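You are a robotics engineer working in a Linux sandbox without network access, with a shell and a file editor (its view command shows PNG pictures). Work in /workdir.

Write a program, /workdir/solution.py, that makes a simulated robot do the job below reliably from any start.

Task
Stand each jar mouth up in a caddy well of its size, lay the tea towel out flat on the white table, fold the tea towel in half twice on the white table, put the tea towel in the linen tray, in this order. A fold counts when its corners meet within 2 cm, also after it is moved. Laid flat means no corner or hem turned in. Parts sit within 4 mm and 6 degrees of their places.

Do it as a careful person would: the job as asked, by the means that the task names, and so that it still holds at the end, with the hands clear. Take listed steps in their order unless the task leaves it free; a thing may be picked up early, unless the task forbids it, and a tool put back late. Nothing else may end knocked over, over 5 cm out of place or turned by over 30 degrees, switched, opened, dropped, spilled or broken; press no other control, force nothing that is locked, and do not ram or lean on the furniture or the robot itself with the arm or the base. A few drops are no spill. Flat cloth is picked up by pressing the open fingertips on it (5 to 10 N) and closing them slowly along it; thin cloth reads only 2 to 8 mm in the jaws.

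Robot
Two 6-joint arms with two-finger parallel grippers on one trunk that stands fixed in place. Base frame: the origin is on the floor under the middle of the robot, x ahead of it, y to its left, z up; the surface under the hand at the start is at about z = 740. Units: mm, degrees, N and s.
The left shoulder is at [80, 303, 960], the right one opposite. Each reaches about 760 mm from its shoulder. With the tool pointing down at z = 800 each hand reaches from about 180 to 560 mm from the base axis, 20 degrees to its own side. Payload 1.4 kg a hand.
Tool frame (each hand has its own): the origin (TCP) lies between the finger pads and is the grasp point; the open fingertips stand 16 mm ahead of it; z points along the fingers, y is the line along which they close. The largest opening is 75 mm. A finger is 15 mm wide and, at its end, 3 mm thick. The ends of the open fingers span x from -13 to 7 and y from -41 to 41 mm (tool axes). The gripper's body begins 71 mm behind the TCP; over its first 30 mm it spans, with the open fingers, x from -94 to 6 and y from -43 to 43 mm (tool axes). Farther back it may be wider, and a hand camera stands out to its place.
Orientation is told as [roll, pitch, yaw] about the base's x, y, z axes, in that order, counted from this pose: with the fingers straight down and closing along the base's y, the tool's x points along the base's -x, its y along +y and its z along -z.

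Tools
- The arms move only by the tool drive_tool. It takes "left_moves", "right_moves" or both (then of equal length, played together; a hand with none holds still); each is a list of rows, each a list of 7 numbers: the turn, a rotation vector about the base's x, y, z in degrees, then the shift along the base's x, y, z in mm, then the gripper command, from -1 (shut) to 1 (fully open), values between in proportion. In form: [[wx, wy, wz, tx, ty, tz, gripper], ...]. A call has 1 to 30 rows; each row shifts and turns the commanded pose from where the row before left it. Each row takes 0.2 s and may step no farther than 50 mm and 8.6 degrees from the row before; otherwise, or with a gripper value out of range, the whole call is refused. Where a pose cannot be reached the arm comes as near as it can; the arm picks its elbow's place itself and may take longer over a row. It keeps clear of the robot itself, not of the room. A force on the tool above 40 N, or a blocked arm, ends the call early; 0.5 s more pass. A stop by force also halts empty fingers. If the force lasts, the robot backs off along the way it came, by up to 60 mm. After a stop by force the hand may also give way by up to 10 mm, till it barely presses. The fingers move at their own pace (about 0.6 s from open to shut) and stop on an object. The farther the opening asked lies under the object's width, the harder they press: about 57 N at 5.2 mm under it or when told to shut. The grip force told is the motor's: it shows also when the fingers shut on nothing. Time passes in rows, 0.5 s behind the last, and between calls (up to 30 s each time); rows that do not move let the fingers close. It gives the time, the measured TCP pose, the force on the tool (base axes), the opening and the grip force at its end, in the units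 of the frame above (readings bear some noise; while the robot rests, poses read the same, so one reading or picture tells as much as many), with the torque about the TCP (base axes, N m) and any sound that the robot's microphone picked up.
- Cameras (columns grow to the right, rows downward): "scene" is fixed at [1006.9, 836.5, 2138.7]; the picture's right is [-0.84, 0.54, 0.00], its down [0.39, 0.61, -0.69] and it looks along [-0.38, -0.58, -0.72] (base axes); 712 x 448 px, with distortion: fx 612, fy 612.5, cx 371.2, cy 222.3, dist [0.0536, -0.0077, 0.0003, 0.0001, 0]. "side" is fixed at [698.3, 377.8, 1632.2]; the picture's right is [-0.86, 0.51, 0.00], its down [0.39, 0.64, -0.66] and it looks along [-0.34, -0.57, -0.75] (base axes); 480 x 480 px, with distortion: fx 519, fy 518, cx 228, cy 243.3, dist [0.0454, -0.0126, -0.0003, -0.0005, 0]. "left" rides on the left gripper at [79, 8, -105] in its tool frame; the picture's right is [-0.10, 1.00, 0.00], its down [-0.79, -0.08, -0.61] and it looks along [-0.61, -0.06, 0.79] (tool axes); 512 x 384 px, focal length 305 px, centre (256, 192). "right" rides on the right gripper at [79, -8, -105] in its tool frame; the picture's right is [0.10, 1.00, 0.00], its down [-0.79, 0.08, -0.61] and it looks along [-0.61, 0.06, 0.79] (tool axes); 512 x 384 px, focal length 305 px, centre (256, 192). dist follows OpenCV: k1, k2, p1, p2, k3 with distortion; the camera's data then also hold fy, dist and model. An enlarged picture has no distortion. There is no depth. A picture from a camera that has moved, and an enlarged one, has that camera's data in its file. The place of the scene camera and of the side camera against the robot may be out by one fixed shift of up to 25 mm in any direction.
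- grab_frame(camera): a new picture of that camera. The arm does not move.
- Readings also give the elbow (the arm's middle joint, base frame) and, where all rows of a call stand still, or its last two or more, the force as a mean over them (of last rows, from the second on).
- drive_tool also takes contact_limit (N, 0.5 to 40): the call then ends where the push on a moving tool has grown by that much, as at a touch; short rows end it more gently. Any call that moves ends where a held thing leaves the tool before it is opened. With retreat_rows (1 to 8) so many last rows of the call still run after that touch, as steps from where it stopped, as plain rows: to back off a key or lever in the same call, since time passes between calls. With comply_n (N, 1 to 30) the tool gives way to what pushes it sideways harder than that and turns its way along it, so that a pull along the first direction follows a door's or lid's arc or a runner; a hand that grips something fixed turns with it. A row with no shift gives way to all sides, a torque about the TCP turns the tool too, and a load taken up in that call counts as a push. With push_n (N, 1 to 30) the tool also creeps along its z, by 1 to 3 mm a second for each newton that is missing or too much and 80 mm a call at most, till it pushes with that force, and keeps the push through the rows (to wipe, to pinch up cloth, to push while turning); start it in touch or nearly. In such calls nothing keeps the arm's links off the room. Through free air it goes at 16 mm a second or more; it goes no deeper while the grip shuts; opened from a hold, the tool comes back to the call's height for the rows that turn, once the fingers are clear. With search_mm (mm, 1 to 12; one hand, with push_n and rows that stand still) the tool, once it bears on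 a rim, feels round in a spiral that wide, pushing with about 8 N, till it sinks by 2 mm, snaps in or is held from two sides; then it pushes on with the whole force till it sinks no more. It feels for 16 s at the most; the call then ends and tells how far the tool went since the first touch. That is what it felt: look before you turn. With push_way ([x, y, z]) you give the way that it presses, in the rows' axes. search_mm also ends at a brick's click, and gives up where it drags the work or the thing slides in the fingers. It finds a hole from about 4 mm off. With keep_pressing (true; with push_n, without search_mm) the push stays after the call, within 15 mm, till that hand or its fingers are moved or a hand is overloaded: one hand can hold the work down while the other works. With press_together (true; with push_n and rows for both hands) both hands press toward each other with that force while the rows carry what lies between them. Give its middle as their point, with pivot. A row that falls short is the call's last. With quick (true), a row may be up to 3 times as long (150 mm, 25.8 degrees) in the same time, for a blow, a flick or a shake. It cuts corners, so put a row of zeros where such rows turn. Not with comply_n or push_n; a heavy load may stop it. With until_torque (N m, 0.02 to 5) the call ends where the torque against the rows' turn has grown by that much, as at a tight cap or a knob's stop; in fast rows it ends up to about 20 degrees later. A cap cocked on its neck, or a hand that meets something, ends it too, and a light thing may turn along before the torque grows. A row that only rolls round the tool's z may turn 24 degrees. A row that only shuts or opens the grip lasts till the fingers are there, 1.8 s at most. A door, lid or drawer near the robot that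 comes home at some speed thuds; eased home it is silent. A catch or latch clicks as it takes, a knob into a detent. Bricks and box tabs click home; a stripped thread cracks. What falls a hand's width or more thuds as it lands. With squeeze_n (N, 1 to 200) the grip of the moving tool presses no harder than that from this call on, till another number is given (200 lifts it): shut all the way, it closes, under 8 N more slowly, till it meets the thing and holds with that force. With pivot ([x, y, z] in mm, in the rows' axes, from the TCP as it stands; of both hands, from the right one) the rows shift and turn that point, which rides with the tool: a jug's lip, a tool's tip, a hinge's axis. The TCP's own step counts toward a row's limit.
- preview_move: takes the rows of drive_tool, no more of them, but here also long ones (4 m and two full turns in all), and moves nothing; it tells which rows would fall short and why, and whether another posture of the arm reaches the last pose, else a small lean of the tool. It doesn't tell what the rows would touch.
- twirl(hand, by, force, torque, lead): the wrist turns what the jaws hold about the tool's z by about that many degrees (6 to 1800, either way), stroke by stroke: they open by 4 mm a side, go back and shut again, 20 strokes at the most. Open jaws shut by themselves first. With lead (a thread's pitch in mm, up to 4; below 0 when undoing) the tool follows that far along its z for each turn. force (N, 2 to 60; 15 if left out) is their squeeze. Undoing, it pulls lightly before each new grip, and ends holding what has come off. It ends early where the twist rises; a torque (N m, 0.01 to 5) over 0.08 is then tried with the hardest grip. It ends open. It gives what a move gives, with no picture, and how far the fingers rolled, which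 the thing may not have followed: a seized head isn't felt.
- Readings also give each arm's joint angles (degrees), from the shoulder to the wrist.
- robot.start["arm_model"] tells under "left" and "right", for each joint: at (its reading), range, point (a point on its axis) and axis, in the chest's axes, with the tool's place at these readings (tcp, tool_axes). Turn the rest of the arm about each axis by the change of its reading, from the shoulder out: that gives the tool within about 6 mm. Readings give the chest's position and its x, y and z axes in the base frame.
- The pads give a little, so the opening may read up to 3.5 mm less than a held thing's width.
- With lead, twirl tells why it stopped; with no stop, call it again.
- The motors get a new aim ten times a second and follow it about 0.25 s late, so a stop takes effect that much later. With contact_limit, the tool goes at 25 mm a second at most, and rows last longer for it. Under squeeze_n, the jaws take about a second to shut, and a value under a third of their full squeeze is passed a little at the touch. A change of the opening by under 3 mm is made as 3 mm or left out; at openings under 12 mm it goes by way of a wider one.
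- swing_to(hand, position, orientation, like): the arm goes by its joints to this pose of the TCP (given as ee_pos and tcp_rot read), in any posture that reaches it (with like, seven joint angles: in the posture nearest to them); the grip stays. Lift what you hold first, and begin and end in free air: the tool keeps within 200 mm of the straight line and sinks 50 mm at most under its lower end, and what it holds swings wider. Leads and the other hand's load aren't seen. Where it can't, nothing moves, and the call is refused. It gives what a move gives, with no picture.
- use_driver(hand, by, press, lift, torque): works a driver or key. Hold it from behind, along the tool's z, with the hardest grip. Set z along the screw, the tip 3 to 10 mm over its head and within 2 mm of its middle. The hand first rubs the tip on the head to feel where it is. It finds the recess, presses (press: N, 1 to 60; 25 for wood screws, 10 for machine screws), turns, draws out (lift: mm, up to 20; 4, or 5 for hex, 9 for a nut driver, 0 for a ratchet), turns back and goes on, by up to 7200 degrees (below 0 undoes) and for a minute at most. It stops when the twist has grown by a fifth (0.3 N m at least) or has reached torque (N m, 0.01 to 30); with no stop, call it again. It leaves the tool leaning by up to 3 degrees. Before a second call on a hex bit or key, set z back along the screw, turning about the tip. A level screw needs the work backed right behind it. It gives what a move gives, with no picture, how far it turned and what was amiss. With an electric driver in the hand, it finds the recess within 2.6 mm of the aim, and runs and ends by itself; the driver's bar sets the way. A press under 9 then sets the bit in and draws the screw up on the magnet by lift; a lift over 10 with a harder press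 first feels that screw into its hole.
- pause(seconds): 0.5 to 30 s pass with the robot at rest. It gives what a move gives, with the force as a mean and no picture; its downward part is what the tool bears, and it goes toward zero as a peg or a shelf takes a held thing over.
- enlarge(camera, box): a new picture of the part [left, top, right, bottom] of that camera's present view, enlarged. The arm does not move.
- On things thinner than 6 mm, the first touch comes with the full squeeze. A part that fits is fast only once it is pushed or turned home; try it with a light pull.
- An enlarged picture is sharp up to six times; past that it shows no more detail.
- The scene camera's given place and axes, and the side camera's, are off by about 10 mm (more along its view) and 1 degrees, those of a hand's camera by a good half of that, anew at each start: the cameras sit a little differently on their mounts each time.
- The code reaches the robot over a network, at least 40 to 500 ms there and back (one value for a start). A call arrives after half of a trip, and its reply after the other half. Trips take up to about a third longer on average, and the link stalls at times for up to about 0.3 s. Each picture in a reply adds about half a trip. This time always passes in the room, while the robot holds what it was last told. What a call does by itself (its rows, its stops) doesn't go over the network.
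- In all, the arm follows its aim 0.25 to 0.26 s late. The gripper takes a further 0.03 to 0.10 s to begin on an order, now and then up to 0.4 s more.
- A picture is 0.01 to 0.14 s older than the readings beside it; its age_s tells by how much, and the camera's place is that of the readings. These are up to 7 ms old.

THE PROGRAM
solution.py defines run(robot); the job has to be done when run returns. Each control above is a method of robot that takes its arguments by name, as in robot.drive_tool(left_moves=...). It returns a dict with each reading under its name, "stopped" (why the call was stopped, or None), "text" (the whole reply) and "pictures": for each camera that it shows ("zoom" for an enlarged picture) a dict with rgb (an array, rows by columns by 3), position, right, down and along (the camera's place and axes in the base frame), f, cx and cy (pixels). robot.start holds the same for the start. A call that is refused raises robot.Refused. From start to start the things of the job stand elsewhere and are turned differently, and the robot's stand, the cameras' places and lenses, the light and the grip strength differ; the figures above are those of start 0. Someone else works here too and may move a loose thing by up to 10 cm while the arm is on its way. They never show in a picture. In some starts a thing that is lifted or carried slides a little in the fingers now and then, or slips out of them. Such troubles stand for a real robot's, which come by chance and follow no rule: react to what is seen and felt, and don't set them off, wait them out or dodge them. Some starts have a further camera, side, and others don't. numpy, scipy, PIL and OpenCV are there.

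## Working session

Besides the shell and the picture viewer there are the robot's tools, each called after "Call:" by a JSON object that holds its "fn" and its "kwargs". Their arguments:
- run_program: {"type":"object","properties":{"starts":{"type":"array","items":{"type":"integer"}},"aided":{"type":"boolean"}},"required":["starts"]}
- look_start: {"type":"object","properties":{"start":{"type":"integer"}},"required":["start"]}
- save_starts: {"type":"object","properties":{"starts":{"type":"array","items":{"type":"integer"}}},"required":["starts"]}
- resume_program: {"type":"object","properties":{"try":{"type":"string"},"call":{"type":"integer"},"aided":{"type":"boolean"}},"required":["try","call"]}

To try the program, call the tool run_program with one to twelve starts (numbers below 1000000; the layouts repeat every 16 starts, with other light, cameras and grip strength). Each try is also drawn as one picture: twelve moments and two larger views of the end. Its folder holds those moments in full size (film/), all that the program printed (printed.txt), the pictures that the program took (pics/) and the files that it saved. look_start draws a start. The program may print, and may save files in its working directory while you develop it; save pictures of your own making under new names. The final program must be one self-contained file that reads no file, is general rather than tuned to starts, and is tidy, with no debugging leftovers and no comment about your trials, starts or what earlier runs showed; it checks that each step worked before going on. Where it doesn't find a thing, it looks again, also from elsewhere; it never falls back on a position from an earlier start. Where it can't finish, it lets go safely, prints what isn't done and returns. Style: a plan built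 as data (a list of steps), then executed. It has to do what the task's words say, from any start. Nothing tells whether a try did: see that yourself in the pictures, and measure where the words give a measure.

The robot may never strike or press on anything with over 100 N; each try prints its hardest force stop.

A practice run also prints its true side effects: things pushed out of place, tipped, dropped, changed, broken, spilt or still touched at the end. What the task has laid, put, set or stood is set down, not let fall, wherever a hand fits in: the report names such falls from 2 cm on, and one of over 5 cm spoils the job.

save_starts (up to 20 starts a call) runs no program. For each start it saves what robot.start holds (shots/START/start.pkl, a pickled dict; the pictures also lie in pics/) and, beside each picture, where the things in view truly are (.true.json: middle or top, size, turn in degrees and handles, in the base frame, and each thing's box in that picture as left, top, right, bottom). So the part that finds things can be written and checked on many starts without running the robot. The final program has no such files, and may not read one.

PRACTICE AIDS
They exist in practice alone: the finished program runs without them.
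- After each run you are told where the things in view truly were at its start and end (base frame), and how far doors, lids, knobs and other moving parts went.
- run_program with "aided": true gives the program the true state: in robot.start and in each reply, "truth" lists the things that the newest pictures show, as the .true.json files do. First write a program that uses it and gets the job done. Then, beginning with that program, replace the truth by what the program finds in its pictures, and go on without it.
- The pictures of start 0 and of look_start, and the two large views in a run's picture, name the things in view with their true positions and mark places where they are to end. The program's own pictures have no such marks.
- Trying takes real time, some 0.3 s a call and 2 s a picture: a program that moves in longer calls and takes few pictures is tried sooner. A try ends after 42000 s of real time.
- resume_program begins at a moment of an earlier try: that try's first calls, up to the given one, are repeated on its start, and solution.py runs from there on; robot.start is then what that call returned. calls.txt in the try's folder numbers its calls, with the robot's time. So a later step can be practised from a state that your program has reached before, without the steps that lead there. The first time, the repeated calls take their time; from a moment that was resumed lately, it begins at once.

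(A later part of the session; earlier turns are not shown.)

Call:
{"fn": "run_program", "kwargs": {"starts": [129,130,132,133,134,135,136,137,138,140,142,143], "aided": true}}

```text
start 129: the program ran to its end; ended at 1689 s after 697 calls; force stops 0; side effects: none; picture: runs/110_start129/film.png
truly, at the start (base frame, mm): jar caddy middle [564.0, 397.0, 757.0], turned -108.0 degrees; small washed jar middle [315.0, 358.0, 773.0], turned 122.0 degrees; small washed jar middle [332.0, 94.0, 773.0], turned -70.0 degrees; large washed jar middle [498.0, 188.0, 787.0], turned 0.0 degrees; large washed jar middle [415.0, 138.0, 787.0], turned -31.0 degrees; tea towel middle [500.0, -30.0, 761.0], its own corners [[495.0, -18.0, 745.0], [471.0, -165.0, 755.0], [515.0, -67.0, 799.0], [549.0, 115.0, 741.0]], 24% lying open; white table top [542.0, -35.0, 740.0], turned 90.0 degrees; tray top [442.0, -355.0, 744.0], turned -90.0 degrees; linen tray middle [442.0, -355.0, 752.0], turned -90.0 degrees
truly, at the end (base frame, mm): jar caddy middle [559.0, 399.0, 757.0], turned -108.0 degrees; small washed jar middle [513.0, 413.0, 783.0], turned 55.0 degrees; small washed jar middle [454.0, 434.0, 783.0], turned -6.0 degrees; large washed jar middle [581.0, 391.0, 797.0], turned 9.0 degrees; large washed jar middle [657.0, 367.0, 797.0], turned -8.0 degrees; tea towel middle [433.0, -334.0, 749.0], its own corners [[527.0, -253.0, 771.0], [511.0, -254.0, 762.0], [524.0, -279.0, 754.0], [517.0, -271.0, 765.0]], 28% lying open; white table top [542.0, -35.0, 740.0], turned 90.0 degrees; tray top [442.0, -355.0, 744.0], turned -90.0 degrees; linen tray middle [442.0, -355.0, 752.0], turned -90.0 degrees

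start 130: the program ran to its end; ended at 1481 s after 604 calls; force stops 0; side effects: none; picture: runs/110_start130/film.png
truly, at the start (base frame, mm): jar caddy middle [389.0, 342.0, 757.0], turned 92.0 degrees; small washed jar middle [615.0, 170.0, 773.0], turned -111.0 degrees; small washed jar middle [284.0, 156.0, 773.0], turned 18.0 degrees; large washed jar middle [715.0, 222.0, 787.0], turned -6.0 degrees; large washed jar middle [373.0, 167.0, 787.0], turned 144.0 degrees; tea towel middle [504.0, -32.0, 761.0], its own corners [[509.0, 8.0, 741.0], [428.0, -138.0, 760.0], [465.0, -55.0, 798.0], [590.0, 75.0, 741.0]], 24% lying open; tray top [392.0, -355.0, 744.0], turned -90.0 degrees; linen tray middle [392.0, -355.0, 752.0], turned -90.0 degrees
truly, at the end (base frame, mm): jar caddy middle [387.0, 340.0, 757.0], turned 94.0 degrees; small washed jar middle [496.0, 346.0, 783.0], turned -90.0 degrees; small washed jar middle [434.0, 342.0, 783.0], turned 90.0 degrees; large washed jar middle [365.0, 339.0, 797.0], turned 44.0 degrees; large washed jar middle [286.0, 333.0, 797.0], turned 167.0 degrees; tea towel middle [382.0, -336.0, 749.0], its own corners [[284.0, -251.0, 745.0], [287.0, -252.0, 751.0], [296.0, -274.0, 749.0], [296.0, -271.0, 750.0]], 27% lying open; white table top [492.0, -35.0, 740.0], turned 90.0 degrees; tray top [392.0, -355.0, 744.0], turned -90.0 degrees; linen tray middle [392.0, -355.0, 752.0], turned -90.0 degrees

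start 132: the program ran to its end; ended at 2419 s after 939 calls; force stops 0; side effects: none; picture: runs/110_start132/film.png
truly, at the start (base frame, mm): jar caddy middle [452.0, 300.0, 757.0], turned -90.0 degrees; small washed jar middle [565.0, 141.0, 773.0], turned -70.0 degrees; small washed jar middle [347.0, 211.0, 773.0], turned -120.0 degrees; large washed jar middle [668.0, 85.0, 787.0], turned -152.0 degrees; large washed jar middle [395.0, 97.0, 787.0], turned 73.0 degrees; tea towel middle [509.0, -115.0, 758.0], its own corners [[502.0, -95.0, 743.0], [425.0, -222.0, 767.0], [550.0, -180.0, 765.0], [556.0, 28.0, 741.0]], 27% lying open; white table top [542.0, -85.0, 740.0], turned 90.0 degrees; tray top [442.0, -405.0, 744.0], turned -90.0 degrees; linen tray middle [442.0, -405.0, 752.0], turned -90.0 degrees
truly, at the end (base frame, mm): jar caddy middle [449.0, 302.0, 757.0], turned -92.0 degrees; small washed jar middle [400.0, 303.0, 783.0], turned -52.0 degrees; small washed jar middle [338.0, 304.0, 783.0], turned -95.0 degrees; large washed jar middle [549.0, 299.0, 797.0], turned -164.0 degrees; large washed jar middle [471.0, 301.0, 797.0], turned 105.0 degrees; tea towel middle [473.0, -2.0, 743.0], its own corners [[384.0, 147.0, 761.0], [382.0, 140.0, 753.0], [387.0, -162.0, 747.0], [388.0, -155.0, 748.0]], 51% lying open; white table top [542.0, -85.0, 740.0], turned 90.0 degrees; tray top [442.0, -405.0, 744.0], turned -90.0 degrees; linen tray middle [442.0, -405.0, 752.0], turned -90.0 degrees

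start 133: the program ran to its end; ended at 1452 s after 601 calls; force stops 0; side effects: none; picture: runs/110_start133/film.png
truly, at the start (base frame, mm): jar caddy middle [436.0, 262.0, 757.0], turned -91.0 degrees; small washed jar middle [424.0, 127.0, 773.0], turned -80.0 degrees; small washed jar middle [323.0, 125.0, 773.0], turned -49.0 degrees; large washed jar middle [650.0, 43.0, 787.0], turned -61.0 degrees; large washed jar middle [344.0, 44.0, 787.0], turned -17.0 degrees; tea towel middle [447.0, -171.0, 760.0], its own corners [[466.0, -151.0, 741.0], [368.0, -294.0, 755.0], [400.0, -192.0, 792.0], [543.0, -88.0, 741.0]], 24% lying open; white table top [492.0, -135.0, 740.0], turned 90.0 degrees; tray top [392.0, -455.0, 744.0], turned -90.0 degrees; linen tray middle [392.0, -455.0, 752.0], turned -90.0 degrees
truly, at the end (base frame, mm): jar caddy middle [435.0, 265.0, 757.0], turned -92.0 degrees; small washed jar middle [325.0, 268.0, 783.0], turned -86.0 degrees; small washed jar middle [387.0, 266.0, 783.0], turned -16.0 degrees; large washed jar middle [537.0, 262.0, 797.0], turned -75.0 degrees; large washed jar middle [458.0, 264.0, 797.0], turned 15.0 degrees; tea towel middle [395.0, -446.0, 748.0], its own corners [[490.0, -363.0, 747.0], [489.0, -372.0, 745.0], [484.0, -371.0, 755.0], [482.0, -373.0, 753.0]], 26% lying open; white table top [492.0, -135.0, 740.0], turned 90.0 degrees; tray top [392.0, -455.0, 744.0], turned -90.0 degrees; linen tray middle [392.0, -455.0, 752.0], turned -90.0 degrees

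start 134: the program ran to its end; ended at 2407 s after 973 calls; force stops 0; side effects: none; picture: runs/110_start134/film.png
truly, at the start (base frame, mm): jar caddy middle [455.0, 346.0, 757.0], turned 117.0 degrees; small washed jar middle [626.0, 186.0, 773.0], turned -54.0 degrees; small washed jar middle [253.0, 321.0, 773.0], turned -150.0 degrees; large washed jar middle [604.0, 61.0, 787.0], turned -59.0 degrees; large washed jar middle [440.0, 172.0, 787.0], turned -38.0 degrees; tea towel middle [485.0, -101.0, 760.0], its own corners [[476.0, -88.0, 741.0], [487.0, -232.0, 765.0], [465.0, -139.0, 780.0], [490.0, 55.0, 741.0]], 24% lying open; white table top [492.0, -85.0, 740.0], turned 90.0 degrees; tray top [392.0, -405.0, 744.0], turned -90.0 degrees; linen tray middle [392.0, -405.0, 752.0], turned -90.0 degrees
truly, at the end (base frame, mm): jar caddy middle [448.0, 344.0, 757.0], turned 118.0 degrees; small washed jar middle [546.0, 395.0, 783.0], turned -14.0 degrees; small washed jar middle [492.0, 366.0, 783.0], turned -173.0 degrees; large washed jar middle [427.0, 333.0, 797.0], turned -39.0 degrees; large washed jar middle [358.0, 298.0, 797.0], turned 4.0 degrees; tea towel middle [588.0, -6.0, 748.0], its own corners [[450.0, -146.0, 741.0], [571.0, 190.0, 741.0], [474.0, 92.0, 754.0], [594.0, -135.0, 770.0]], 48% lying open; white table top [492.0, -85.0, 740.0], turned 90.0 degrees; tray top [392.0, -405.0, 744.0], turned -90.0 degrees

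start 135: the program ran to its end; ended at 1310 s after 586 calls; force stops 0; side effects: none; picture: runs/110_start135/film.png
truly, at the start (base frame, mm): jar caddy middle [360.0, 380.0, 757.0], turned -68.0 degrees; small washed jar middle [442.0, 229.0, 773.0], turned 63.0 degrees; small washed jar middle [265.0, 149.0, 773.0], turned -115.0 degrees; large washed jar middle [555.0, 117.0, 787.0], turned -155.0 degrees; large washed jar middle [334.0, 50.0, 787.0], turned 82.0 degrees; tea towel middle [494.0, -107.0, 763.0], its own corners [[516.0, -93.0, 741.0], [402.0, -202.0, 763.0], [466.0, -108.0, 798.0], [593.0, -45.0, 741.0]], 23% lying open; tray top [392.0, -405.0, 744.0], turned -90.0 degrees; linen tray middle [392.0, -405.0, 752.0], turned -90.0 degrees
truly, at the end (base frame, mm): jar caddy middle [358.0, 383.0, 757.0], turned -69.0 degrees; small washed jar middle [312.0, 365.0, 783.0], turned 121.0 degrees; small washed jar middle [254.0, 342.0, 783.0], turned -81.0 degrees; large washed jar middle [378.0, 392.0, 797.0], turned -117.0 degrees; large washed jar middle [451.0, 418.0, 797.0], turned 142.0 degrees; tea towel middle [384.0, -394.0, 748.0], its own corners [[301.0, -322.0, 756.0], [307.0, -319.0, 761.0], [290.0, -306.0, 745.0], [297.0, -306.0, 755.0]], 27% lying open; white table top [492.0, -85.0, 740.0], turned 90.0 degrees; tray top [392.0, -405.0, 744.0], turned -90.0 degrees; linen tray middle [392.0, -405.0, 752.0], turned -90.0 degrees

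start 136: the program ran to its end; ended at 2156 s after 900 calls; force stops 0; side effects: none; picture: runs/110_start136/film.png
truly, at the start (base frame, mm): jar caddy middle [425.0, 351.0, 757.0], turned -107.0 degrees; small washed jar middle [497.0, 137.0, 773.0], turned -172.0 degrees; small washed jar middle [636.0, 160.0, 773.0], turned 138.0 degrees; large washed jar middle [287.0, 123.0, 787.0], turned -147.0 degrees; large washed jar middle [386.0, 136.0, 787.0], turned 37.0 degrees; tea towel middle [384.0, -96.0, 760.0], its own corners [[383.0, -91.0, 741.0], [334.0, -211.0, 765.0], [375.0, -130.0, 787.0], [427.0, 15.0, 743.0]], 25% lying open; white table top [492.0, -85.0, 740.0], turned 90.0 degrees; tray top [392.0, -405.0, 744.0], turned -90.0 degrees; linen tray middle [392.0, -405.0, 752.0], turned -90.0 degrees
truly, at the end (base frame, mm): jar caddy middle [422.0, 351.0, 757.0], turned -106.0 degrees; small washed jar middle [375.0, 364.0, 783.0], turned -148.0 degrees; small washed jar middle [315.0, 381.0, 783.0], turned -142.0 degrees; large washed jar middle [443.0, 345.0, 797.0], turned -76.0 degrees; large washed jar middle [518.0, 323.0, 797.0], turned 68.0 degrees; tea towel middle [391.0, -399.0, 750.0], its own corners [[490.0, -324.0, 752.0], [488.0, -330.0, 749.0], [477.0, -338.0, 749.0], [465.0, -324.0, 748.0]], 27% lying open; white table top [492.0, -85.0, 740.0], turned 90.0 degrees; tray top [392.0, -405.0, 744.0], turned -90.0 degrees; linen tray middle [392.0, -405.0, 752.0], turned -90.0 degrees

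start 137: the program ran to its end; ended at 2392 s after 959 calls; force stops 0; side effects: none; picture: runs/110_start137/film.png
truly, at the start (base frame, mm): jar caddy middle [341.0, 380.0, 757.0], turned -101.0 degrees; small washed jar middle [348.0, 146.0, 773.0], turned -1.0 degrees; small washed jar middle [639.0, 257.0, 773.0], turned -112.0 degrees; large washed jar middle [497.0, 217.0, 787.0], turned 13.0 degrees; large washed jar middle [301.0, 229.0, 787.0], turned -15.0 degrees; tea towel middle [419.0, -26.0, 761.0], its own corners [[428.0, -3.0, 743.0], [353.0, -140.0, 756.0], [407.0, -29.0, 787.0], [479.0, 79.0, 741.0]], 23% lying open; white table top [442.0, -35.0, 740.0], turned 90.0 degrees; tray top [342.0, -355.0, 744.0], turned -90.0 degrees; linen tray middle [342.0, -355.0, 752.0], turned -90.0 degrees
truly, at the end (base frame, mm): jar caddy middle [341.0, 381.0, 757.0], turned -99.0 degrees; small washed jar middle [233.0, 396.0, 783.0], turned 41.0 degrees; small washed jar middle [292.0, 387.0, 783.0], turned -23.0 degrees; large washed jar middle [363.0, 377.0, 797.0], turned 23.0 degrees; large washed jar middle [440.0, 365.0, 797.0], turned 54.0 degrees; tea towel middle [371.0, -20.0, 746.0], its own corners [[205.0, 125.0, 755.0], [287.0, -181.0, 741.0], [531.0, -137.0, 741.0], [488.0, 169.0, 741.0]], 73% lying open; white table top [442.0, -35.0, 740.0], turned 90.0 degrees; tray top [342.0, -355.0, 744.0], turned -90.0 degrees

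start 138: the program ran to its end; ended at 2301 s after 799 calls; force stops 0; side effects: none; picture: runs/110_start138/film.png
truly, at the start (base frame, mm): jar caddy middle [369.0, 406.0, 757.0], turned -54.0 degrees; small washed jar middle [363.0, 144.0, 773.0], turned 136.0 degrees; small washed jar middle [292.0, 236.0, 773.0], turned -9.0 degrees; large washed jar middle [615.0, 221.0, 787.0], turned -83.0 degrees; large washed jar middle [274.0, 146.0, 787.0], turned -16.0 degrees; tea towel middle [481.0, -52.0, 760.0], its own corners [[504.0, -45.0, 741.0], [428.0, -164.0, 746.0], [460.0, -77.0, 789.0], [547.0, 46.0, 742.0]], 22% lying open; white table top [492.0, -35.0, 740.0], turned 90.0 degrees; tray top [392.0, -355.0, 744.0], turned -90.0 degrees; linen tray middle [392.0, -355.0, 752.0], turned -90.0 degrees
truly, at the end (base frame, mm): jar caddy middle [368.0, 406.0, 757.0], turned -51.0 degrees; small washed jar middle [330.0, 375.0, 783.0], turned -145.0 degrees; small washed jar middle [280.0, 337.0, 783.0], turned 139.0 degrees; large washed jar middle [385.0, 420.0, 797.0], turned -54.0 degrees; large washed jar middle [446.0, 469.0, 797.0], turned 86.0 degrees; tea towel middle [387.0, -353.0, 754.0], its own corners [[308.0, -282.0, 747.0], [300.0, -273.0, 750.0], [372.0, -304.0, 745.0], [309.0, -259.0, 745.0]], 27% lying open; white table top [492.0, -35.0, 740.0], turned 90.0 degrees; tray top [392.0, -355.0, 744.0], turned -90.0 degrees; linen tray middle [392.0, -355.0, 752.0], turned -90.0 degrees

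start 140: the program ran to its end; ended at 1445 s after 648 calls; force stops 0; side effects: none; picture: runs/110_start140/film.png
truly, at the start (base frame, mm): jar caddy middle [451.0, 399.0, 757.0], turned 128.0 degrees; small washed jar middle [354.0, 231.0, 773.0], turned -57.0 degrees; small washed jar middle [248.0, 309.0, 773.0], turned -132.0 degrees; large washed jar middle [596.0, 129.0, 787.0], turned 176.0 degrees; large washed jar middle [217.0, 225.0, 787.0], turned -168.0 degrees; tea towel middle [383.0, -74.0, 760.0], its own corners [[394.0, -41.0, 741.0], [314.0, -182.0, 764.0], [353.0, -101.0, 794.0], [453.0, 28.0, 741.0]], 23% lying open; white table top [442.0, -35.0, 740.0], turned 90.0 degrees; tray top [342.0, -355.0, 744.0], turned -90.0 degrees; linen tray middle [342.0, -355.0, 752.0], turned -90.0 degrees
truly, at the end (base frame, mm): jar caddy middle [458.0, 589.0, 757.0], turned 67.0 degrees; small washed jar middle [500.0, 429.0, 760.0], turned -55.0 degrees; small washed jar middle [287.0, 350.0, 773.0], turned -106.0 degrees; large washed jar middle [437.0, 354.0, 787.0], turned -170.0 degrees; large washed jar middle [436.0, 597.0, 797.0], turned 131.0 degrees; tea towel middle [383.0, -74.0, 760.0], its own corners [[394.0, -41.0, 741.0], [314.0, -182.0, 764.0], [353.0, -101.0, 794.0], [453.0, 28.0, 741.0]], 23% lying open; white table top [442.0, -35.0, 740.0], turned 90.0 degrees; tray top [342.0, -355.0, 744.0], turned -90.0 degrees; linen tray middle [342.0, -355.0, 752.0], turned -90.0 degrees

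start 142: the program ran to its end; ended at 2376 s after 823 calls; force stops 0; side effects: none; picture: runs/110_start142/film.png
truly, at the start (base frame, mm): jar caddy middle [445.0, 368.0, 757.0], turned -95.0 degrees; small washed jar middle [413.0, 204.0, 773.0], turned -124.0 degrees; small washed jar middle [320.0, 217.0, 773.0], turned -121.0 degrees; large washed jar middle [642.0, 230.0, 787.0], turned -140.0 degrees; large washed jar middle [315.0, 99.0, 787.0], turned 155.0 degrees; tea towel middle [394.0, -52.0, 760.0], its own corners [[412.0, -37.0, 741.0], [339.0, -176.0, 762.0], [375.0, -86.0, 785.0], [458.0, 71.0, 741.0]], 25% lying open; white table top [492.0, -35.0, 740.0], turned 90.0 degrees; tray top [392.0, -355.0, 744.0], turned -90.0 degrees; linen tray middle [392.0, -355.0, 752.0], turned -90.0 degrees
truly, at the end (base frame, mm): jar caddy middle [442.0, 368.0, 757.0], turned -93.0 degrees; small washed jar middle [394.0, 370.0, 783.0], turned -92.0 degrees; small washed jar middle [332.0, 374.0, 783.0], turned -16.0 degrees; large washed jar middle [465.0, 368.0, 797.0], turned -123.0 degrees; large washed jar middle [542.0, 363.0, 797.0], turned -132.0 degrees; tea towel middle [448.0, -10.0, 743.0], its own corners [[286.0, -81.0, 746.0], [294.0, -92.0, 746.0], [601.0, -117.0, 748.0], [590.0, -121.0, 741.0]], 49% lying open; white table top [492.0, -35.0, 740.0], turned 90.0 degrees; tray top [392.0, -355.0, 744.0], turned -90.0 degrees; linen tray middle [392.0, -355.0, 752.0], turned -90.0 degrees

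start 143: the program ran to its end; ended at 1598 s after 628 calls; force stops 0; side effects: none; picture: runs/110_start143/film.png
truly, at the start (base frame, mm): jar caddy middle [320.0, 333.0, 757.0], turned 52.0 degrees; small washed jar middle [307.0, 114.0, 773.0], turned -156.0 degrees; small washed jar middle [216.0, 122.0, 773.0], turned 5.0 degrees; large washed jar middle [560.0, 179.0, 787.0], turned 70.0 degrees; large washed jar middle [233.0, 26.0, 787.0], turned 142.0 degrees; tea towel middle [350.0, -144.0, 759.0], its own corners [[339.0, -132.0, 744.0], [276.0, -260.0, 759.0], [318.0, -159.0, 792.0], [438.0, -34.0, 741.0]], 26% lying open; white table top [392.0, -135.0, 740.0], turned 90.0 degrees; tray top [292.0, -455.0, 744.0], turned -90.0 degrees; linen tray middle [292.0, -455.0, 752.0], turned -90.0 degrees
truly, at the end (base frame, mm): jar caddy middle [317.0, 335.0, 757.0], turned 51.0 degrees; small washed jar middle [354.0, 306.0, 783.0], turned -111.0 degrees; small washed jar middle [402.0, 265.0, 783.0], turned -63.0 degrees; large washed jar middle [298.0, 349.0, 797.0], turned 23.0 degrees; large washed jar middle [239.0, 399.0, 797.0], turned -166.0 degrees; tea towel middle [295.0, -448.0, 749.0], its own corners [[201.0, -378.0, 750.0], [215.0, -383.0, 753.0], [203.0, -360.0, 747.0], [196.0, -379.0, 750.0]], 28% lying open; white table top [392.0, -135.0, 740.0], turned 90.0 degrees; tray top [292.0, -455.0, 744.0], turned -90.0 degrees; linen tray middle [292.0, -455.0, 752.0], turned -90.0 degrees
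```

```bash
cd /workdir; python3 dev/t107.py 110 2>&1 | grep -v "HAUL Nudge" | cut -c1-170
```

```text
110_start129
   [516 1287s r2079 c222] done [[460,162,6],[459,140,6],[509,142,4],[490,138,20]] [22,25,41,50,53,34]
      ledges 51@12 1@12 n1 at [450. 166.] top [55.  0.] true c2[64, 2] c0[10, 0] c1[17, 21] c3[47, 12]
      sight ('left', array([ 6.9, -0. ]), 'true corners', [[9.0, 1.0], [-7.0, 12.0]])
   [536 1333s r2142 c227] done [[456,162,3],[458,140,4],[494,149,6],[478,142,19]] [22,21,34,37,41,25]
      ledges 39@12 1@12 n1 at [455. 159.] top [41. -0.] true c0[0, -3] c1[9, 18] c2[41, -1] c3[27, 10]
      sight ('left', array([-0., -1.]), 'true corners', [[0.0, -1.0], [-12.0, 11.0]])
   [555 1369s r2195 c232] done [[453,162,4],[456,141,4],[484,152,4],[469,144,19]] [21,23,28,30,33,20]
      ledges 30@12 0@12 n2 at [453. 163.] top [32. -0.] true c0[0, 1] c1[10, 20] c2[33, 1] c3[21, 13]
      sight ('left', array([-0., -2.]), 'true corners', [[1.0, 1.0], [-10.0, 13.0]])
   [574 1409s r2250 c238] done [[451,163,3],[453,143,3],[474,155,4],[463,146,21]] [20,22,28,24,24,21]
      ledges 26@12 1@12 n3 at [442. 163.] top [27. -1.] true c0[9, -2] c1[17, 16] c2[33, -2] c3[26, 10]
      sight ('left', array([ 2.8, -7.9]), 'true corners', [[6.0, -0.0], [-1.0, 11.0]])
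   [593 1450s r2299 c243] done [[446,165,4],[448,144,3],[467,156,8],[458,149,21]] [21,17,26,23,23,21]
      ledges 23@16 1@12 n1 at [442. 164.] top [22.  1.] true c1[12, 18] c0[4, -2] c2[27, 1] c3[20, 10]
      sight ('left', array([ 1.9, -3.9]), 'true corners', [[5.0, -0.0], [-2.0, 9.0]])
   [612 1493s r2352 c249] done [[442,167,3],[446,145,3],[459,158,10],[450,154,16]] [22,12,20,20,20,16]
      ledges 18@12 2@12 n2 at [435. 170.] top [18.  5.] true c0[8, 2] c1[17, 22] c2[26, 6] c3[19, 12]
      sight ('left', array([ 3.9, -5.8]), 'true corners', [[9.0, 1.0], [1.0, 8.0]])
      send TROUBLE something slipped from the fingers
   [633 1531s r2390 c254] done [[437,169,3],[442,147,3],[451,158,12],[444,156,16]] [23,8,20,17,20,16]
      ledges 19@32 2@12 n1 at [428. 168.] top [16.  5.] true c0[8, -2] c1[18, 18] c2[24, 6] c3[18, 9]
      will_do (np.True_, 'its corne', 1, 6)
110_start130
   [389 983s r1541 c140] done [[461,-149,1],[463,-144,14],[486,-128,5],[507,-121,4]] [14,23,54,29,33,51]
      ledges 35@12 1@12 n1 at [ 459. -148.] top [39. -0.] true c0[1, -2] c3[55, 7] c2[32, 9] c1[5, 2]
      sight ('right', array([ 2.5, -4.3]), 'true corners', [[-7.0, 10.0], [16.0, 5.0]])
   [409 1027s r1604 c144] done [[461,-150,1],[461,-146,9],[476,-128,5],[493,-124,4]] [9,17,41,24,27,39]
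      ledges 23@12 -0@12 n1 at [ 460. -146.] top [24. -4.] true c0[0, -4] c3[39, 8] c2[21, 11] c1[1, -1]
      sight ('right', array([2., 2.]), 'true corners', [[-3.0, 15.0], [14.0, 13.0]])
   [428 1064s r1657 c148] done [[457,-151,1],[456,-146,7],[469,-128,13],[473,-134,4]] [8,12,24,23,29,21]
      ledges 14@12 -0@12 n1 at [ 457. -152.] top [15. -0.] true c0[0, 0] c3[21, 10] c1[1, 5] c2[20, 17]
      sight ('right', array([2.7, 7.9]), 'true corners', [[5.0, 11.0], [-14.0, 4.0]])
   [447 1101s r1710 c152] done [[452,-153,1],[452,-149,3],[462,-131,7],[462,-137,5]] [4,6,18,20,24,15]
      ledges 14@40 4@12 n1 at [ 451. -150.] top [10.  5.] true c0[0, -3] c1[1, 1] c3[14, 8] c2[16, 14]
      sight ('right', array([2., 2.]), 'true corners', [[4.0, 4.0], [-8.0, -5.0]])
   [464 1138s r1761 c157] done [[450,-154,1],[449,-149,3],[460,-132,6],[457,-143,5]] [5,11,13,20,24,10]
      ledges 9@12 -0@12 n1 at [ 448. -153.] top [11.  3.] true c0[2, -1] c1[2, 4] c3[11, 6] c2[18, 15]
      will_do (np.True_, 'its corne', -9, 3)
110_start132
   [509 1292s r2037 c210] done [[518,123,15],[487,118,7],[447,136,8],[466,148,1]] [33,23,59,43,73,37]
      ledges 60@32 16@28 n13 at [451. 148.] top [69.  8.] true c3[15, -4] c1[43, 19] c2[0, 12]
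      sight ('left', array([ 4.2, -5.1]), 'true corners', [[2.0, -3.0], [-22.0, 19.0]])
      send TROUBLE something slipped from the fingers
   [532 1339s r2116 c216] done [[500,133,16],[476,121,6],[447,135,7],[464,146,1]] [29,21,41,33,54,28]
      ledges 47@12 39@12 n12 at [453. 147.] top [44. 35.] true c3[11, -1] c1[30, 20] c2[-2, 13] c0[50, 2]
      sight ('left', array([-4.9,  1.8]), 'true corners', [[-15.0, -15.0], [3.0, -33.0]])
      send TROUBLE something slipped from the fingers
   [554 1382s r2170 c221] done [[485,137,16],[467,125,6],[444,137,5],[463,148,1]] [24,22,29,26,42,24]
      ledges 35@28 4@16 n14 at [447. 147.] top [37. -0.] true c3[16, -5] c2[0, 10] c1[26, 16] c0[40, -1]
      sight ('left', array([1.9, 0.9]), 'true corners', [[3.0, -1.0], [-10.0, 17.0]])
      send TROUBLE something slipped from the fingers
   [575 1419s r2222 c226] done [[471,140,19],[462,127,11],[448,139,2],[462,149,1]] [18,17,22,21,29,24]
      ledges 23@24 6@12 n15 at [447. 152.] top [23.  6.] true c3[16, -1] c2[5, 12] c1[22, 21] c0[27, 6]
      sight ('left', array([2.8, 1.7]), 'true corners', [[4.0, -1.0], [-7.0, -6.0]])
      send TROUBLE something slipped from the fingers
   [594 1454s r2269 c231] done [[463,140,23],[454,129,7],[439,142,3],[454,150,1]] [21,17,26,20,31,22]
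      ledges 57@20 10@12 n14 at [440. 156.] top [57.  6.] true c3[15, 2] c2[3, 13] c1[21, 22] c0[27, 10]
      will_do (np.False_, 'its corne', 39, 5)
      align TROUBLE the corners of the folded tea towel do not meet
110_start133
   [439 1101s r1786 c173] done [[408,97,3],[416,93,1],[454,82,9],[449,77,19]] [9,12,48,40,48,40]
      ledges 50@12 -0@12 n2 at [407.  97.] top [52.  2.] true c1[10, 1] c0[1, 0] c2[49, 2] c3[45, 8]
      sight ('left', array([0., 4.]), 'true corners', [[-3.0, 1.0], [-6.0, 7.0]])
   [459 1143s r1844 c178] done [[410,98,3],[418,93,1],[440,91,6],[436,84,8]] [9,8,29,23,31,21]
      ledges 31@12 0@12 n2 at [407.  96.] top [32. -3.] true c1[12, -1] c0[3, -2] c2[33, -5] c3[31, 3]
      sight ('left', array([2. , 0.1]), 'true corners', [[1.0, -2.0], [-1.0, 6.0]])
   [478 1179s r1895 c183] done [[407,100,3],[417,95,1],[429,95,16],[426,83,16]] [11,12,28,19,26,21]
      ledges 20@12 3@28 n1 at [406. 101.] top [21.  0.] true c1[13, 2] c0[2, 1] c2[24, -1] c3[24, 11]
      sight ('left', array([ 2.9, -0.1]), 'true corners', [[3.0, -2.0], [-9.0, 1.0]])
      send TROUBLE something slipped from the fingers
   [501 1225s r1964 c187] done [[402,102,3],[412,98,1],[421,94,19],[419,83,16]] [11,12,28,20,26,22]
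      ledges 16@12 -0@12 n2 at [402.  99.] top [17.  2.] true c1[11, -1] c0[0, -3] c3[20, 12] c2[20, 0]
      sight ('left', array([0.9, 2. ]), 'true corners', [[-6.0, -3.0], [3.0, -2.0]])
      send TROUBLE something slipped from the fingers
   [520 1264s r2012 c191] done [[402,102,3],[413,98,1],[415,93,16],[416,86,13]] [12,8,23,16,20,17]
      ledges 10@12 4@12 n1 at [401.  99.] top [14.  5.] true c1[12, -2] c0[1, -4] c3[17, 8] c2[15, 2]
      sight ('left', array([-1. , -0.9]), 'true corners', [[3.0, 3.0], [1.0, -3.0]])
   [537 1294s r2049 c195] done [[399,102,3],[409,99,1],[410,94,14],[413,89,11]] [11,7,21,14,17,15]
      ledges 11@12 4@12 n2 at [399.  99.] top [12.  4.] true c1[11, -2] c0[0, -3] c3[16, 7] c2[13, 3]
      will_do (np.True_, 'its corne', -7, 4)
110_start134
   [411 923s r1483 c121] done [[463,-149,1],[461,-161,6],[477,-141,8],[469,-110,8]] [12,32,40,26,18,51]
      ledges 25@12 -0@12 n1 at [ 462. -160.] top [25. -3.] true c0[6, 8] c1[-1, 0] c2[23, 9] c3[31, 40]
      sight ('right', array([0., 0.]), 'true corners', [[-3.0, 12.0], [-19.0, 11.0]])
   [431 969s r1540 c125] done [[465,-148,1],[461,-160,7],[463,-140,14],[458,-111,12]] [13,30,40,20,15,49]
      ledges 11@40 0@12 n1 at [ 456. -169.] top [5. 1.] true c0[16, 14] c1[8, 6] c3[28, 51] c2[19, 22]
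      sight ('right', array([0., 0.]), 'true corners', [[3.0, 5.0], [10.0, 15.0]])
      send TROUBLE something slipped from the fingers
   [453 1016s r1600 c130] done [[457,-153,1],[454,-163,6],[453,-145,7],[451,-112,13]] [12,34,43,18,10,51]
      ledges 7@12 0@12 n1 at [ 454. -163.] top [6. 1.] true c0[6, 9] c1[0, 0] c2[5, 17] c3[15, 49]
      will_do (np.True_, 'its corne', -4, 2)
110_start134
   [800 1951s r2923 c343] done [[472,147,13],[476,149,1],[514,116,21],[488,111,5]] [13,31,41,55,53,41]
      ledges 7@12 8@20 n1 at [473. 146.] top [6. 5.] true c1[2, -5] c3[29, 25] c0[-1, -1] c2[50, 10]
      will_do (np.True_, 'its corne', -1, 13)
110_start135
   [379 875s r1481 c128] done [[480,-127,9],[501,-102,18],[459,-146,1],[456,-140,11]] [33,12,28,63,30,59]
      ledges 59@12 22@40 n6 at [ 451. -153.] top [62. 20.] true c2[9, 4] c0[35, 16] c3[8, 10]
      sight ('right', array([ 1.9, -2. ]), 'true corners', [[3.0, 12.0], [-26.0, 1.0]])
   [400 920s r1527 c132] done [[482,-127,9],[487,-111,14],[462,-144,1],[458,-138,11]] [17,12,27,44,28,40]
      ledges 38@12 22@12 n5 at [ 453. -149.] top [41. 21.] true c2[10, 2] c0[35, 11] c3[8, 9] c1[45, 25]
      sight ('right', array([1.8, 1.8]), 'true corners', [[4.0, 4.0], [-5.0, -9.0]])
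   [417 956s r1573 c137] done [[473,-131,8],[471,-116,15],[464,-145,1],[460,-138,12]] [17,14,16,33,19,25]
      ledges 19@12 22@12 n1 at [ 459. -148.] top [18. 24.] true c2[5, 1] c0[19, 11] c3[4, 9] c1[22, 26]
      sight ('right', array([-0.3,  3. ]), 'true corners', [[3.0, 3.0], [-12.0, 3.0]])
      send TROUBLE something slipped from the fingers
   [436 995s r1623 c141] done [[476,-133,9],[479,-131,16],[463,-147,1],[460,-140,12]] [8,13,19,28,21,22]
      ledges 23@16 5@12 n1 at [ 459. -151.] top [23.  8.] true c2[5, 3] c0[22, 12] c3[4, 10] c1[26, 13]
      sight ('right', array([1.9, 2.9]), 'true corners', [[0.0, 4.0], [4.0, 5.0]])
   [453 1030s r1670 c145] done [[465,-135,9],[461,-131,18],[459,-148,1],[456,-139,13]] [10,15,11,24,16,11]
      ledges 9@16 9@12 n1 at [ 456. -149.] top [5. 9.] true c2[3, 0] c0[12, 11] c3[2, 9] c1[10, 15]
      will_do (np.True_, 'its corne', -4, 2)
110_start136
   [421 992s r1604 c150] done [[443,-122,1],[368,22,11],[370,35,31],[454,-78,9]] [163,143,46,24,176,132]
      ledges 7@12 -0@12 n1 at [ 432. -118.] top [ 8. -4.] true c0[10, -8] c3[31, 33]
      will_do (np.False_, 'its corne', 5, 2)
      align TROUBLE the corners of the folded tea towel do not meet
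110_start136
   [662 1622s r2639 c265] done [[457,152,9],[456,147,5],[512,125,3],[472,127,6]] [6,39,30,60,62,26]
      ledges 61@20 -0@12 n1 at [457. 151.] top [62. -0.] true c2[60, 3] c1[0, 4] c3[23, 16] c0[-1, -1]
      sight ('left', array([ 1., -1.]), 'true corners', [[-2.0, 3.0], [-35.0, 24.0]])
   [681 1661s r2686 c271] done [[459,148,10],[458,143,6],[496,134,2],[474,126,5]] [6,23,28,40,41,24]
      ledges 42@20 -0@12 n1 at [453. 151.] top [43. -5.] true c2[46, -1] c3[29, 15] c1[7, 5] c0[6, 0]
      sight ('left', array([3., 4.]), 'true corners', [[4.0, 4.0], [-11.0, 21.0]])
   [704 1726s r2739 c276] done [[458,150,8],[457,143,4],[484,140,2],[465,128,5]] [8,23,24,27,29,18]
      ledges 28@16 -0@12 n1 at [453. 149.] top [28. -6.] true c2[32, -6] c1[6, 4] c3[21, 14] c0[4, -3]
      sight ('left', array([5., 0.]), 'true corners', [[4.0, -0.0], [-6.0, 20.0]])
   [725 1776s r2781 c282] done [[458,149,6],[457,142,3],[473,143,4],[461,128,5]] [8,18,21,16,17,15]
      ledges 19@12 1@16 n1 at [458. 148.] top [18. -2.] true c1[2, 6] c2[16, -1] c3[11, 17] c0[0, -1]
      sight ('left', array([1., 2.]), 'true corners', [[-2.0, 1.0], [-19.0, 2.0]])
   [742 1812s r2818 c287] done [[457,147,7],[456,140,3],[465,142,6],[455,128,5]] [8,16,19,10,10,12]
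      ledges 14@40 1@12 n1 at [457. 147.] top [ 9. -0.] true c1[2, 7] c3[5, 18] c2[10, 3] c0[0, 0]
      sight ('left', array([2., 3.]), 'true corners', [[1.0, 3.0], [-9.0, 1.0]])
   [759 1842s r2850 c293] done [[456,149,7],[455,143,3],[462,141,6],[454,129,5]] [7,14,20,8,10,14]
      ledges 15@32 2@12 n1 at [454. 149.] top [10.  3.] true c1[3, 5] c3[8, 18] c2[10, 4] c0[2, -1]
      will_do (np.True_, 'its corne', -3, 8)
110_start137
   [449 1087s r1663 c181] done [[493,105,10],[481,109,17],[477,154,1],[452,136,2]] [14,31,51,48,53,42]
      ledges 48@16 19@12 n2 at [473. 151.] top [44. 20.] true c2[1, -5] c3[-6, 25] c0[45, 23] c1[33, 27]
      sight ('left', array([ 1., -0.]), 'true corners', [[1.0, 2.0], [-11.0, 7.0]])
   [468 1134s r1735 c186] done [[484,116,11],[480,104,11],[476,153,1],[453,134,1]] [13,30,37,50,39,41]
      ledges 36@20 20@12 n0 at [472. 151.] top [33. 18.] true c3[-2, 25] c2[1, -4] c1[37, 30] c0[32, 18]
      sight ('left', array([0., 0.]), 'true corners', [[-1.0, -0.0], [3.0, 11.0]])
   [487 1169s r1788 c191] done [[477,120,20],[475,115,16],[473,155,1],[452,133,1]] [7,30,34,42,39,32]
      ledges 27@16 20@12 n0 at [468. 153.] top [27. 20.] true c3[1, 25] c2[2, -4] c1[30, 23] c0[28, 18]
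      sight ('left', array([-0.1,  0.9]), 'true corners', [[3.0, 3.0], [2.0, -2.0]])
      send TROUBLE something slipped from the fingers
   [509 1211s r1847 c195] done [[465,127,21],[464,122,17],[468,157,1],[448,135,1]] [6,29,27,39,36,26]
      ledges 17@16 22@12 n1 at [462. 155.] top [16. 24.] true c3[2, 25] c2[4, -4] c1[22, 25] c0[20, 21]
      sight ('left', array([-2. ,  1.2]), 'true corners', [[1.0, 6.0], [-3.0, 4.0]])
   [526 1245s r1886 c200] done [[472,130,25],[466,128,23],[469,156,1],[453,143,3]] [7,21,32,36,36,29]
      ledges 23@12 15@12 n1 at [464. 154.] top [18. 15.] true c2[3, -4] c3[-3, 16] c1[17, 20] c0[21, 15]
      sight ('left', array([0.6, 1.7]), 'true corners', [[-1.0, 5.0], [2.0, -1.0]])
      send TROUBLE something slipped from the fingers
   [545 1279s r1939 c205] done [[460,136,19],[459,136,17],[469,161,1],[451,142,1]] [2,26,21,31,32,19]
      ledges 8@16 19@12 n1 at [465. 155.] top [ 6. 20.] true c3[-2, 19] c2[0, -7] c1[9, 18] c0[10, 18]
      sight ('left', array([-2.9,  1. ]), 'true corners', [[-1.0, 4.0], [-1.0, -7.0]])
   [562 1309s r1978 c209] done [[467,140,26],[463,139,23],[468,163,3],[456,150,2]] [5,18,28,32,33,25]
      ledges 15@12 16@12 n0 at [463. 161.] top [14. 15.] true c3[2, 13] c2[3, -5] c1[14, 18] c0[16, 14]
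      sight ('left', array([-3.1,  2.3]), 'true corners', [[-1.0, -12.0], [2.0, -0.0]])
      send TROUBLE something slipped from the fingers
   [581 1342s r2022 c213] done [[470,144,26],[468,143,20],[475,167,7],[458,154,3]] [6,22,28,29,31,23]
      ledges 8@20 13@12 n2 at [476. 165.] top [ 7. 14.] true c3[-7, 20] c2[-2, -2] c1[7, 23] c0[8, 21]
      sight ('left', array([2., 0.]), 'true corners', [[9.0, 0.0], [6.0, -14.0]])
      send TROUBLE something slipped from the fingers
   [604 1392s r2085 c219] done [[477,144,30],[472,144,24],[476,170,1],[462,158,3]] [8,19,34,36,39,27]
      ledges 14@12 11@12 n1 at [471. 166.] top [13. 11.] true c2[1, -7] c3[-1, 12] c1[16, 16] c0[19, 12]
      will_do (np.True_, 'its corne', -4, 5)
110_start137
   [875 2134s r3082 c363] done [[412,-5,1],[443,-105,1],[465,-106,11],[332,42,1]] [104,199,93,24,115,184]
      align TROUBLE the corners of the folded tea towel do not meet
110_start138
   [577 1704s r2634 c244] done [[489,-96,2],[466,-65,5],[467,-27,1],[460,-114,1]] [38,88,34,38,72,50]
      ledges 19@16 18@40 n4 at [ 461. -119.] top [25. -3.] true c3[-1, 5] c0[31, 19] c1[13, 53]
      sight ('right', array([ 2.1, -2.2]), 'true corners', [[10.0, 20.0], [-23.0, 15.0]])
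   [596 1752s r2676 c249] done [[470,-84,3],[452,-63,2],[466,-28,1],[460,-113,1]] [27,86,31,38,56,50]
      ledges -0@12 44@28 n8 at [ 461. -126.] top [ 0. 48.] true c3[1, 13] c1[4, 63] c0[18, 39]
      sight ('right', array([3.3, 5.6]), 'true corners', [[15.0, 1.0], [-7.0, 19.0]])
   [615 1803s r2722 c255] done [[470,-85,3],[454,-86,4],[465,-27,1],[459,-112,1]] [16,86,30,61,58,26]
      ledges -0@12 24@24 n8 at [ 456. -126.] top [-2. 25.] true c3[5, 13] c0[21, 39] c1[4, 40]
      sight ('right', array([2.5, 5.8]), 'true corners', [[-11.0, 8.0], [15.0, 6.0]])
   [634 1848s r2768 c260] done [[473,-90,3],[458,-102,9],[466,-28,1],[457,-115,1]] [20,88,29,75,63,15]
      ledges -0@12 25@40 n11 at [ 456. -125.] top [ 3. 21.] true c3[2, 9] c0[22, 31] c1[6, 22]
      sight ('right', array([-2.4,  3.2]), 'true corners', [[0.0, 3.0], [-11.0, -1.0]])
   [655 1911s r2833 c266] done [[475,-96,3],[464,-108,20],[467,-29,1],[455,-117,1]] [24,89,29,82,68,23]
      ledges 1@12 16@20 n15 at [ 455. -130.] top [11. 14.] true c3[2, 13] c0[26, 30] c1[13, 20]
      sight ('right', array([-2.2,  2.2]), 'true corners', [[0.0, -9.0], [5.0, 2.0]])
   [674 1958s r2880 c271] done [[469,-91,3],[462,-114,10],[464,-26,1],[451,-114,1]] [25,89,29,89,65,14]
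      ledges -0@12 16@36 n11 at [ 455. -127.] top [7. 7.] true c3[-2, 14] c0[20, 32] c1[9, 11]
      sight ('right', array([-0.1,  4. ]), 'true corners', [[4.0, 2.0], [8.0, -8.0]])
   [697 2019s r2943 c276] done [[470,-97,3],[468,-123,24],[465,-28,1],[451,-117,1]] [34,90,28,98,69,29]
      ledges -0@12 34@16 n12 at [ 456. -137.] top [ 8. 34.] true c3[0, 21] c0[24, 35] c1[15, 10]
      will_do (np.True_, 'its corne', 16, 17)
110_start142
   [529 1472s r2284 c226] done [[488,-125,10],[496,-121,14],[461,-146,1],[466,-145,2]] [10,5,31,45,35,40]
      ledges 43@12 8@12 n1 at [ 455. -150.] top [44.  8.] true c2[7, 2] c3[12, 1] c0[40, 12] c1[49, 12]
      sight ('right', array([-0.1,  1. ]), 'true corners', [[-4.0, 4.0], [5.0, 3.0]])
   [548 1517s r2346 c232] done [[481,-124,11],[481,-124,16],[460,-144,1],[462,-145,1]] [5,2,30,33,31,32]
      ledges 29@12 9@12 n1 at [ 454. -148.] top [31.  8.] true c3[9, 0] c2[7, 1] c0[34, 13] c1[34, 13]
      sight ('right', array([-2.1,  2.1]), 'true corners', [[3.0, 5.0], [3.0, 5.0]])
   [567 1560s r2394 c238] done [[467,-124,11],[467,-122,17],[461,-144,1],[472,-132,16]] [6,22,11,28,23,11]
      ledges 54@40 7@12 n1 at [ 457. -147.] top [47.  9.] true c2[4, 1] c0[17, 18] c3[19, 8] c1[18, 20]
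      will_do (np.False_, 'its corne', 36, 6)
      align TROUBLE the corners of the folded tea towel do not meet
110_start143
   [510 1313s r2174 c218] done [[461,-118,8],[465,-112,8],[439,-134,9],[462,-131,13]] [7,24,14,34,27,20]
      ledges 22@12 17@20 n2 at [ 441. -135.] top [23.  8.] true c0[24, 11] c1[29, 16] c2[-1, 1] c3[22, -2]
      sight ('right', array([1.9, 1.9]), 'true corners', [[1.0, 3.0], [6.0, 8.0]])
   [528 1351s r2222 c223] done [[451,-119,5],[463,-113,5],[440,-134,4],[457,-136,9]] [13,18,18,31,19,24]
      ledges 13@12 15@16 n2 at [ 434. -137.] top [12. 10.] true c2[7, 2] c0[20, 15] c1[32, 20] c3[24, -2]
      sight ('right', array([0.1, 1. ]), 'true corners', [[6.0, 8.0], [-8.0, -6.0]])
   [549 1404s r2274 c228] done [[451,-129,6],[460,-119,7],[439,-132,2],[456,-136,8]] [13,18,9,25,13,17]
      ledges 13@20 3@20 n1 at [ 439. -132.] top [11. -3.] true c2[0, 0] c0[13, 1] c1[23, 10] c3[16, -7]
      sight ('right', array([0.1, 2. ]), 'true corners', [[1.0, 5.0], [5.0, -3.0]])
   [566 1442s r2321 c234] done [[446,-130,5],[458,-120,7],[438,-134,2],[456,-139,7]] [16,19,14,25,9,19]
      ledges 7@12 2@16 n1 at [ 440. -134.] top [6. 0.] true c2[-1, 0] c0[7, 3] c1[21, 10] c3[15, -8]
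      will_do (np.True_, 'its corne', -6, 5)
```

```bash
cd /workdir; cut -c1-230 runs/110_start140/out.txt | head -70; cat runs/110_start140/printed.txt | tail -3
```

```text
[0 0s r0 c1] STEP find the things on the table
[48 111s r115 c16] STEP DONE find the things on the table
[48 111s r115 c16] SAVED step0 after call 48
[48 111s r115 c16] STEP stand the jars in the caddy
[48 111s r118 c16] next_transfer ('small', array([243.82, 316.14, 740.  ]), 1, 'left', array([-15.  ,  61.02, -53.97]), np.float64(10.9))
[60 151s r147 c17] measure_jar (array([-1.1,  2.4, -3.1]), 0.55)
[60 151s r147 c17] check_grip SLID
[61 151s r148 c17] measure_caddy (array([-4.9,  2.3, -2.3]), 0.71)
[69 169s r168 c17] enter (np.True_, array([ -4.,  -3., -19.]), (array([ -1.,   1., -12.]), 2, [447.0, 395.0], 128.0))
[70 172s r171 c17] seat (True, array([ -3.,  -4., -30.]), (array([  1.,   0., -23.]), 2, [447.0, 395.0], 128.0))
[74 178s r176 c17] run (array([  1.,  -1., -24.]), 0, [447.0, 395.0], 128.0)
[74 178s r177 c17] next_transfer ('small', array([350.32, 240.89, 740.  ]), 0, 'left', array([ 20.  , -51.51,  20.93]), np.float64(16.0))
[84 202s r196 c18] check_grip TROUBLE the fingers do not hold the small jar
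[84 202s r196 c18] run TROUBLE the fingers do not hold the small jar
[104 243s r228 c26] fit_fallen_jar (array([502., 589., 784.]), array([-2., -7.,  0.]), np.float64(0.44), [(array([480., 470., 761.]), 90)])
[114 263s r243 c30] fit_fallen_jar (array([501., 589., 784.]), array([-1., -9.,  0.]), np.float64(0.54), [(array([480., 470., 761.]), 90)])
[124 284s r261 c35] fit_fallen_jar (array([591., 140., 787.]), array([ 1., -1.,  0.]), np.float64(0.4), [(array([480., 470., 761.]), 90)])
[134 303s r277 c40] fit_fallen_jar (array([592., 140., 788.]), array([-1., -0.,  0.]), np.float64(0.43), [(array([480., 470., 761.]), 90)])
[145 330s r298 c45] fit_fallen_jar (array([210., 234., 789.]), array([ 2., -4.,  0.]), np.float64(0.25), [(array([480., 470., 761.]), 90)])
[155 350s r330 c51] fit_fallen_jar (array([211., 231., 787.]), array([ 0., -0.,  0.]), np.float64(0.45), [(array([480., 470., 761.]), 90)])
[155 350s r330 c51] look_for_jars [('small', array([478., 440., 750.]), 1, array([0., 0., 0.])), ('small', array([501., 594., 751.]), None, array([-1., -9.,  0.])), ('large', array([593., 140., 741.]), None, array([-1., -0.,  0.])
[155 350s r332 c52] next_transfer ('small', array([501.38, 594.17, 751.29]), 0, 'left', array([20.  , 33.68, 20.93]), np.float64(17.0))
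[159 371s r342 c52] measure_jar (array([-0.5, -1. , -5.6]), 0.41)
[162 376s r345 c52] measure_jar (array([0.5, 0.2, 0.5]), 0.29)
[165 380s r348 c52] measure_jar (array([0.3, 1.1, 0.7]), 0.3)
[169 387s r355 c52] measure_jar (array([-5.7, -3.2,  1.1]), 0.59)
[169 387s r355 c52] check_grip SLID
[170 387s r356 c52] measure_caddy (array([ 2.6, -4.8, -0.7]), 0.21)
[179 406s r376 c53] measure_caddy (array([-0.2,  2.4,  0.4]), 0.06)
[189 434s r404 c55] measure_caddy (array([-2.7, -1. , -0.1]), 0.1)
[204 469s r436 c55] run TROUBLE the well is not in sight
[224 509s r465 c62] fit_fallen_jar (array([591., 138., 787.]), array([0., 0., 0.]), np.float64(0.43), [(array([483., 467., 760.]), 91)])
[234 527s r484 c67] fit_fallen_jar (array([590., 139., 788.]), array([-0.,  1.,  0.]), np.float64(0.41), [(array([483., 467., 760.]), 91)])
[244 551s r504 c73] fit_fallen_jar (array([212., 236., 789.]), array([-2., -3.,  0.]), np.float64(0.34), [(array([483., 467., 760.]), 91)])
[254 576s r526 c80] fit_fallen_jar (array([213., 234., 788.]), array([-1., -2.,  0.]), np.float64(0.46), [(array([483., 467., 760.]), 91)])
[254 576s r526 c80] look_for_jars [('small', array([554., 563., 750.]), 1, array([0., 0., 0.])), ('small', array([405., 362., 740.]), None, array([0., 0., 0.])), ('large', array([591., 138., 741.]), None, array([-0.,  1.,  0.])), 
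[254 576s r527 c80] next_transfer ('small', array([405.07, 362.14, 740.  ]), 0, 'left', array([40.  , 10.21, 63.79]), np.float64(14.4))
[266 613s r550 c81] check_grip SLID
[267 613s r551 c81] measure_caddy (array([-5. , -0.4,  0.4]), 0.05)
[276 633s r572 c82] measure_caddy (array([14.3,  0.5,  1.6]), 0.06)
[286 652s r590 c83] measure_caddy (array([-3.6,  0. , -0.5]), 0.05)
[300 689s r624 c84] run TROUBLE the well is not in sight
[310 712s r642 c87] look_for_jars [('small', array([554., 563., 750.]), 1, array([0., 0., 0.])), ('small', array([586., 361., 740.]), None, array([0., 0., 0.])), ('large', array([212., 233., 740.]), None, array([0., 0., 0.])), ('l
[310 712s r643 c87] next_transfer ('small', array([585.57, 360.89, 740.  ]), 0, 'left', array([40.  ,  6.61, 63.79]), np.float64(14.4))
[313 725s r649 c87] measure_jar (array([-2.7,  1.1, -5.3]), 0.69)
[324 744s r668 c88] measure_caddy (array([-5. ,  1.7, -0.9]), 0.05)
[334 766s r697 c89] measure_caddy (array([-6. ,  0.6, -0.6]), 0.05)
[343 786s r726 c90] check_grip SLID
[344 786s r727 c90] measure_caddy (array([ 0.7,  2.4, -0.4]), 0.03)
[359 825s r774 c92] run TROUBLE the well is not in sight
[379 865s r819 c100] fit_fallen_jar (array([375., 363., 773.]), array([-0.,  1.,  0.]), np.float64(0.48), [(array([494., 436., 761.]), 90)])
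[389 885s r840 c106] fit_fallen_jar (array([375., 362., 773.]), array([-0.,  0.,  0.]), np.float64(0.53), [(array([494., 436., 761.]), 90)])
[400 912s r865 c111] fit_fallen_jar (array([213., 234., 787.]), array([-0., -0.,  0.]), np.float64(0.41), [(array([494., 436., 761.]), 90)])
[410 931s r884 c116] fit_fallen_jar (array([214., 236., 788.]), array([-0., -2.,  0.]), np.float64(0.53), [(array([494., 436., 761.]), 90)])
[420 954s r905 c121] fit_fallen_jar (array([590., 139., 788.]), array([0., 2., 0.]), np.float64(0.45), [(array([494., 436., 761.]), 90)])
[430 973s r923 c126] fit_fallen_jar (array([592., 138., 790.]), array([-4.,  5.,  0.]), np.float64(0.39), [(array([494., 436., 761.]), 90)])
[430 973s r923 c126] look_for_jars [('small', array([374., 660., 750.]), 1, array([0., 0., 0.])), ('small', array([375., 362., 740.]), None, array([-0.,  0.,  0.])), ('large', array([214., 237., 741.]), None, array([-0., -2.,  0.]
[430 973s r924 c126] next_transfer ('small', array([374.72, 362.32, 740.05]), 0, 'left', array([ 15.  ,  11.2 , 120.33]), np.float64(14.1))
[444 1012s r956 c127] measure_jar (array([ 0.2,  3.4, -2.8]), 0.66)
[444 1012s r956 c127] check_grip SLID
[445 1012s r957 c127] measure_caddy (array([-10.2,   0.2,   0.3]), 0.09)
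[455 1034s r984 c127] measure_caddy (array([-8.5,  2.9,  1. ]), 0.12)
[465 1056s r1011 c128] measure_caddy (array([10.1, -6.1,  0.3]), 0.26)
[481 1096s r1056 c130] run TROUBLE the well is not in sight
[493 1126s r1077 c132] look_for_jars [('small', array([370., 647., 750.]), 1, array([0., 0., 0.])), ('small', array([280., 358., 740.]), None, array([0., 0., 0.])), ('large', array([211., 232., 740.]), None, array([0., 0., 0.])), 
[493 1126s r1078 c132] next_transfer ('large', array([210.57, 231.89, 740.  ]), 2, 'left', array([-15.  ,   7.66, -55.81]), np.float64(8.9))
[508 1161s r1107 c133] measure_caddy (array([-1.8,  0.3, -0.4]), 0.55)
[517 1181s r1129 c134] check_grip SLID
[517 1181s r1129 c134] enter (np.True_, array([ -7.,  -6., -19.]), (array([  0.,   0., -17.]), 1, [458.0, 589.0], 67.0))
[518 1184s r1133 c134] seat (True, array([ -7.,  -5., -26.]), (array([ -1.,   0., -23.]), 1, [458.0, 589.0], 67.0))
```

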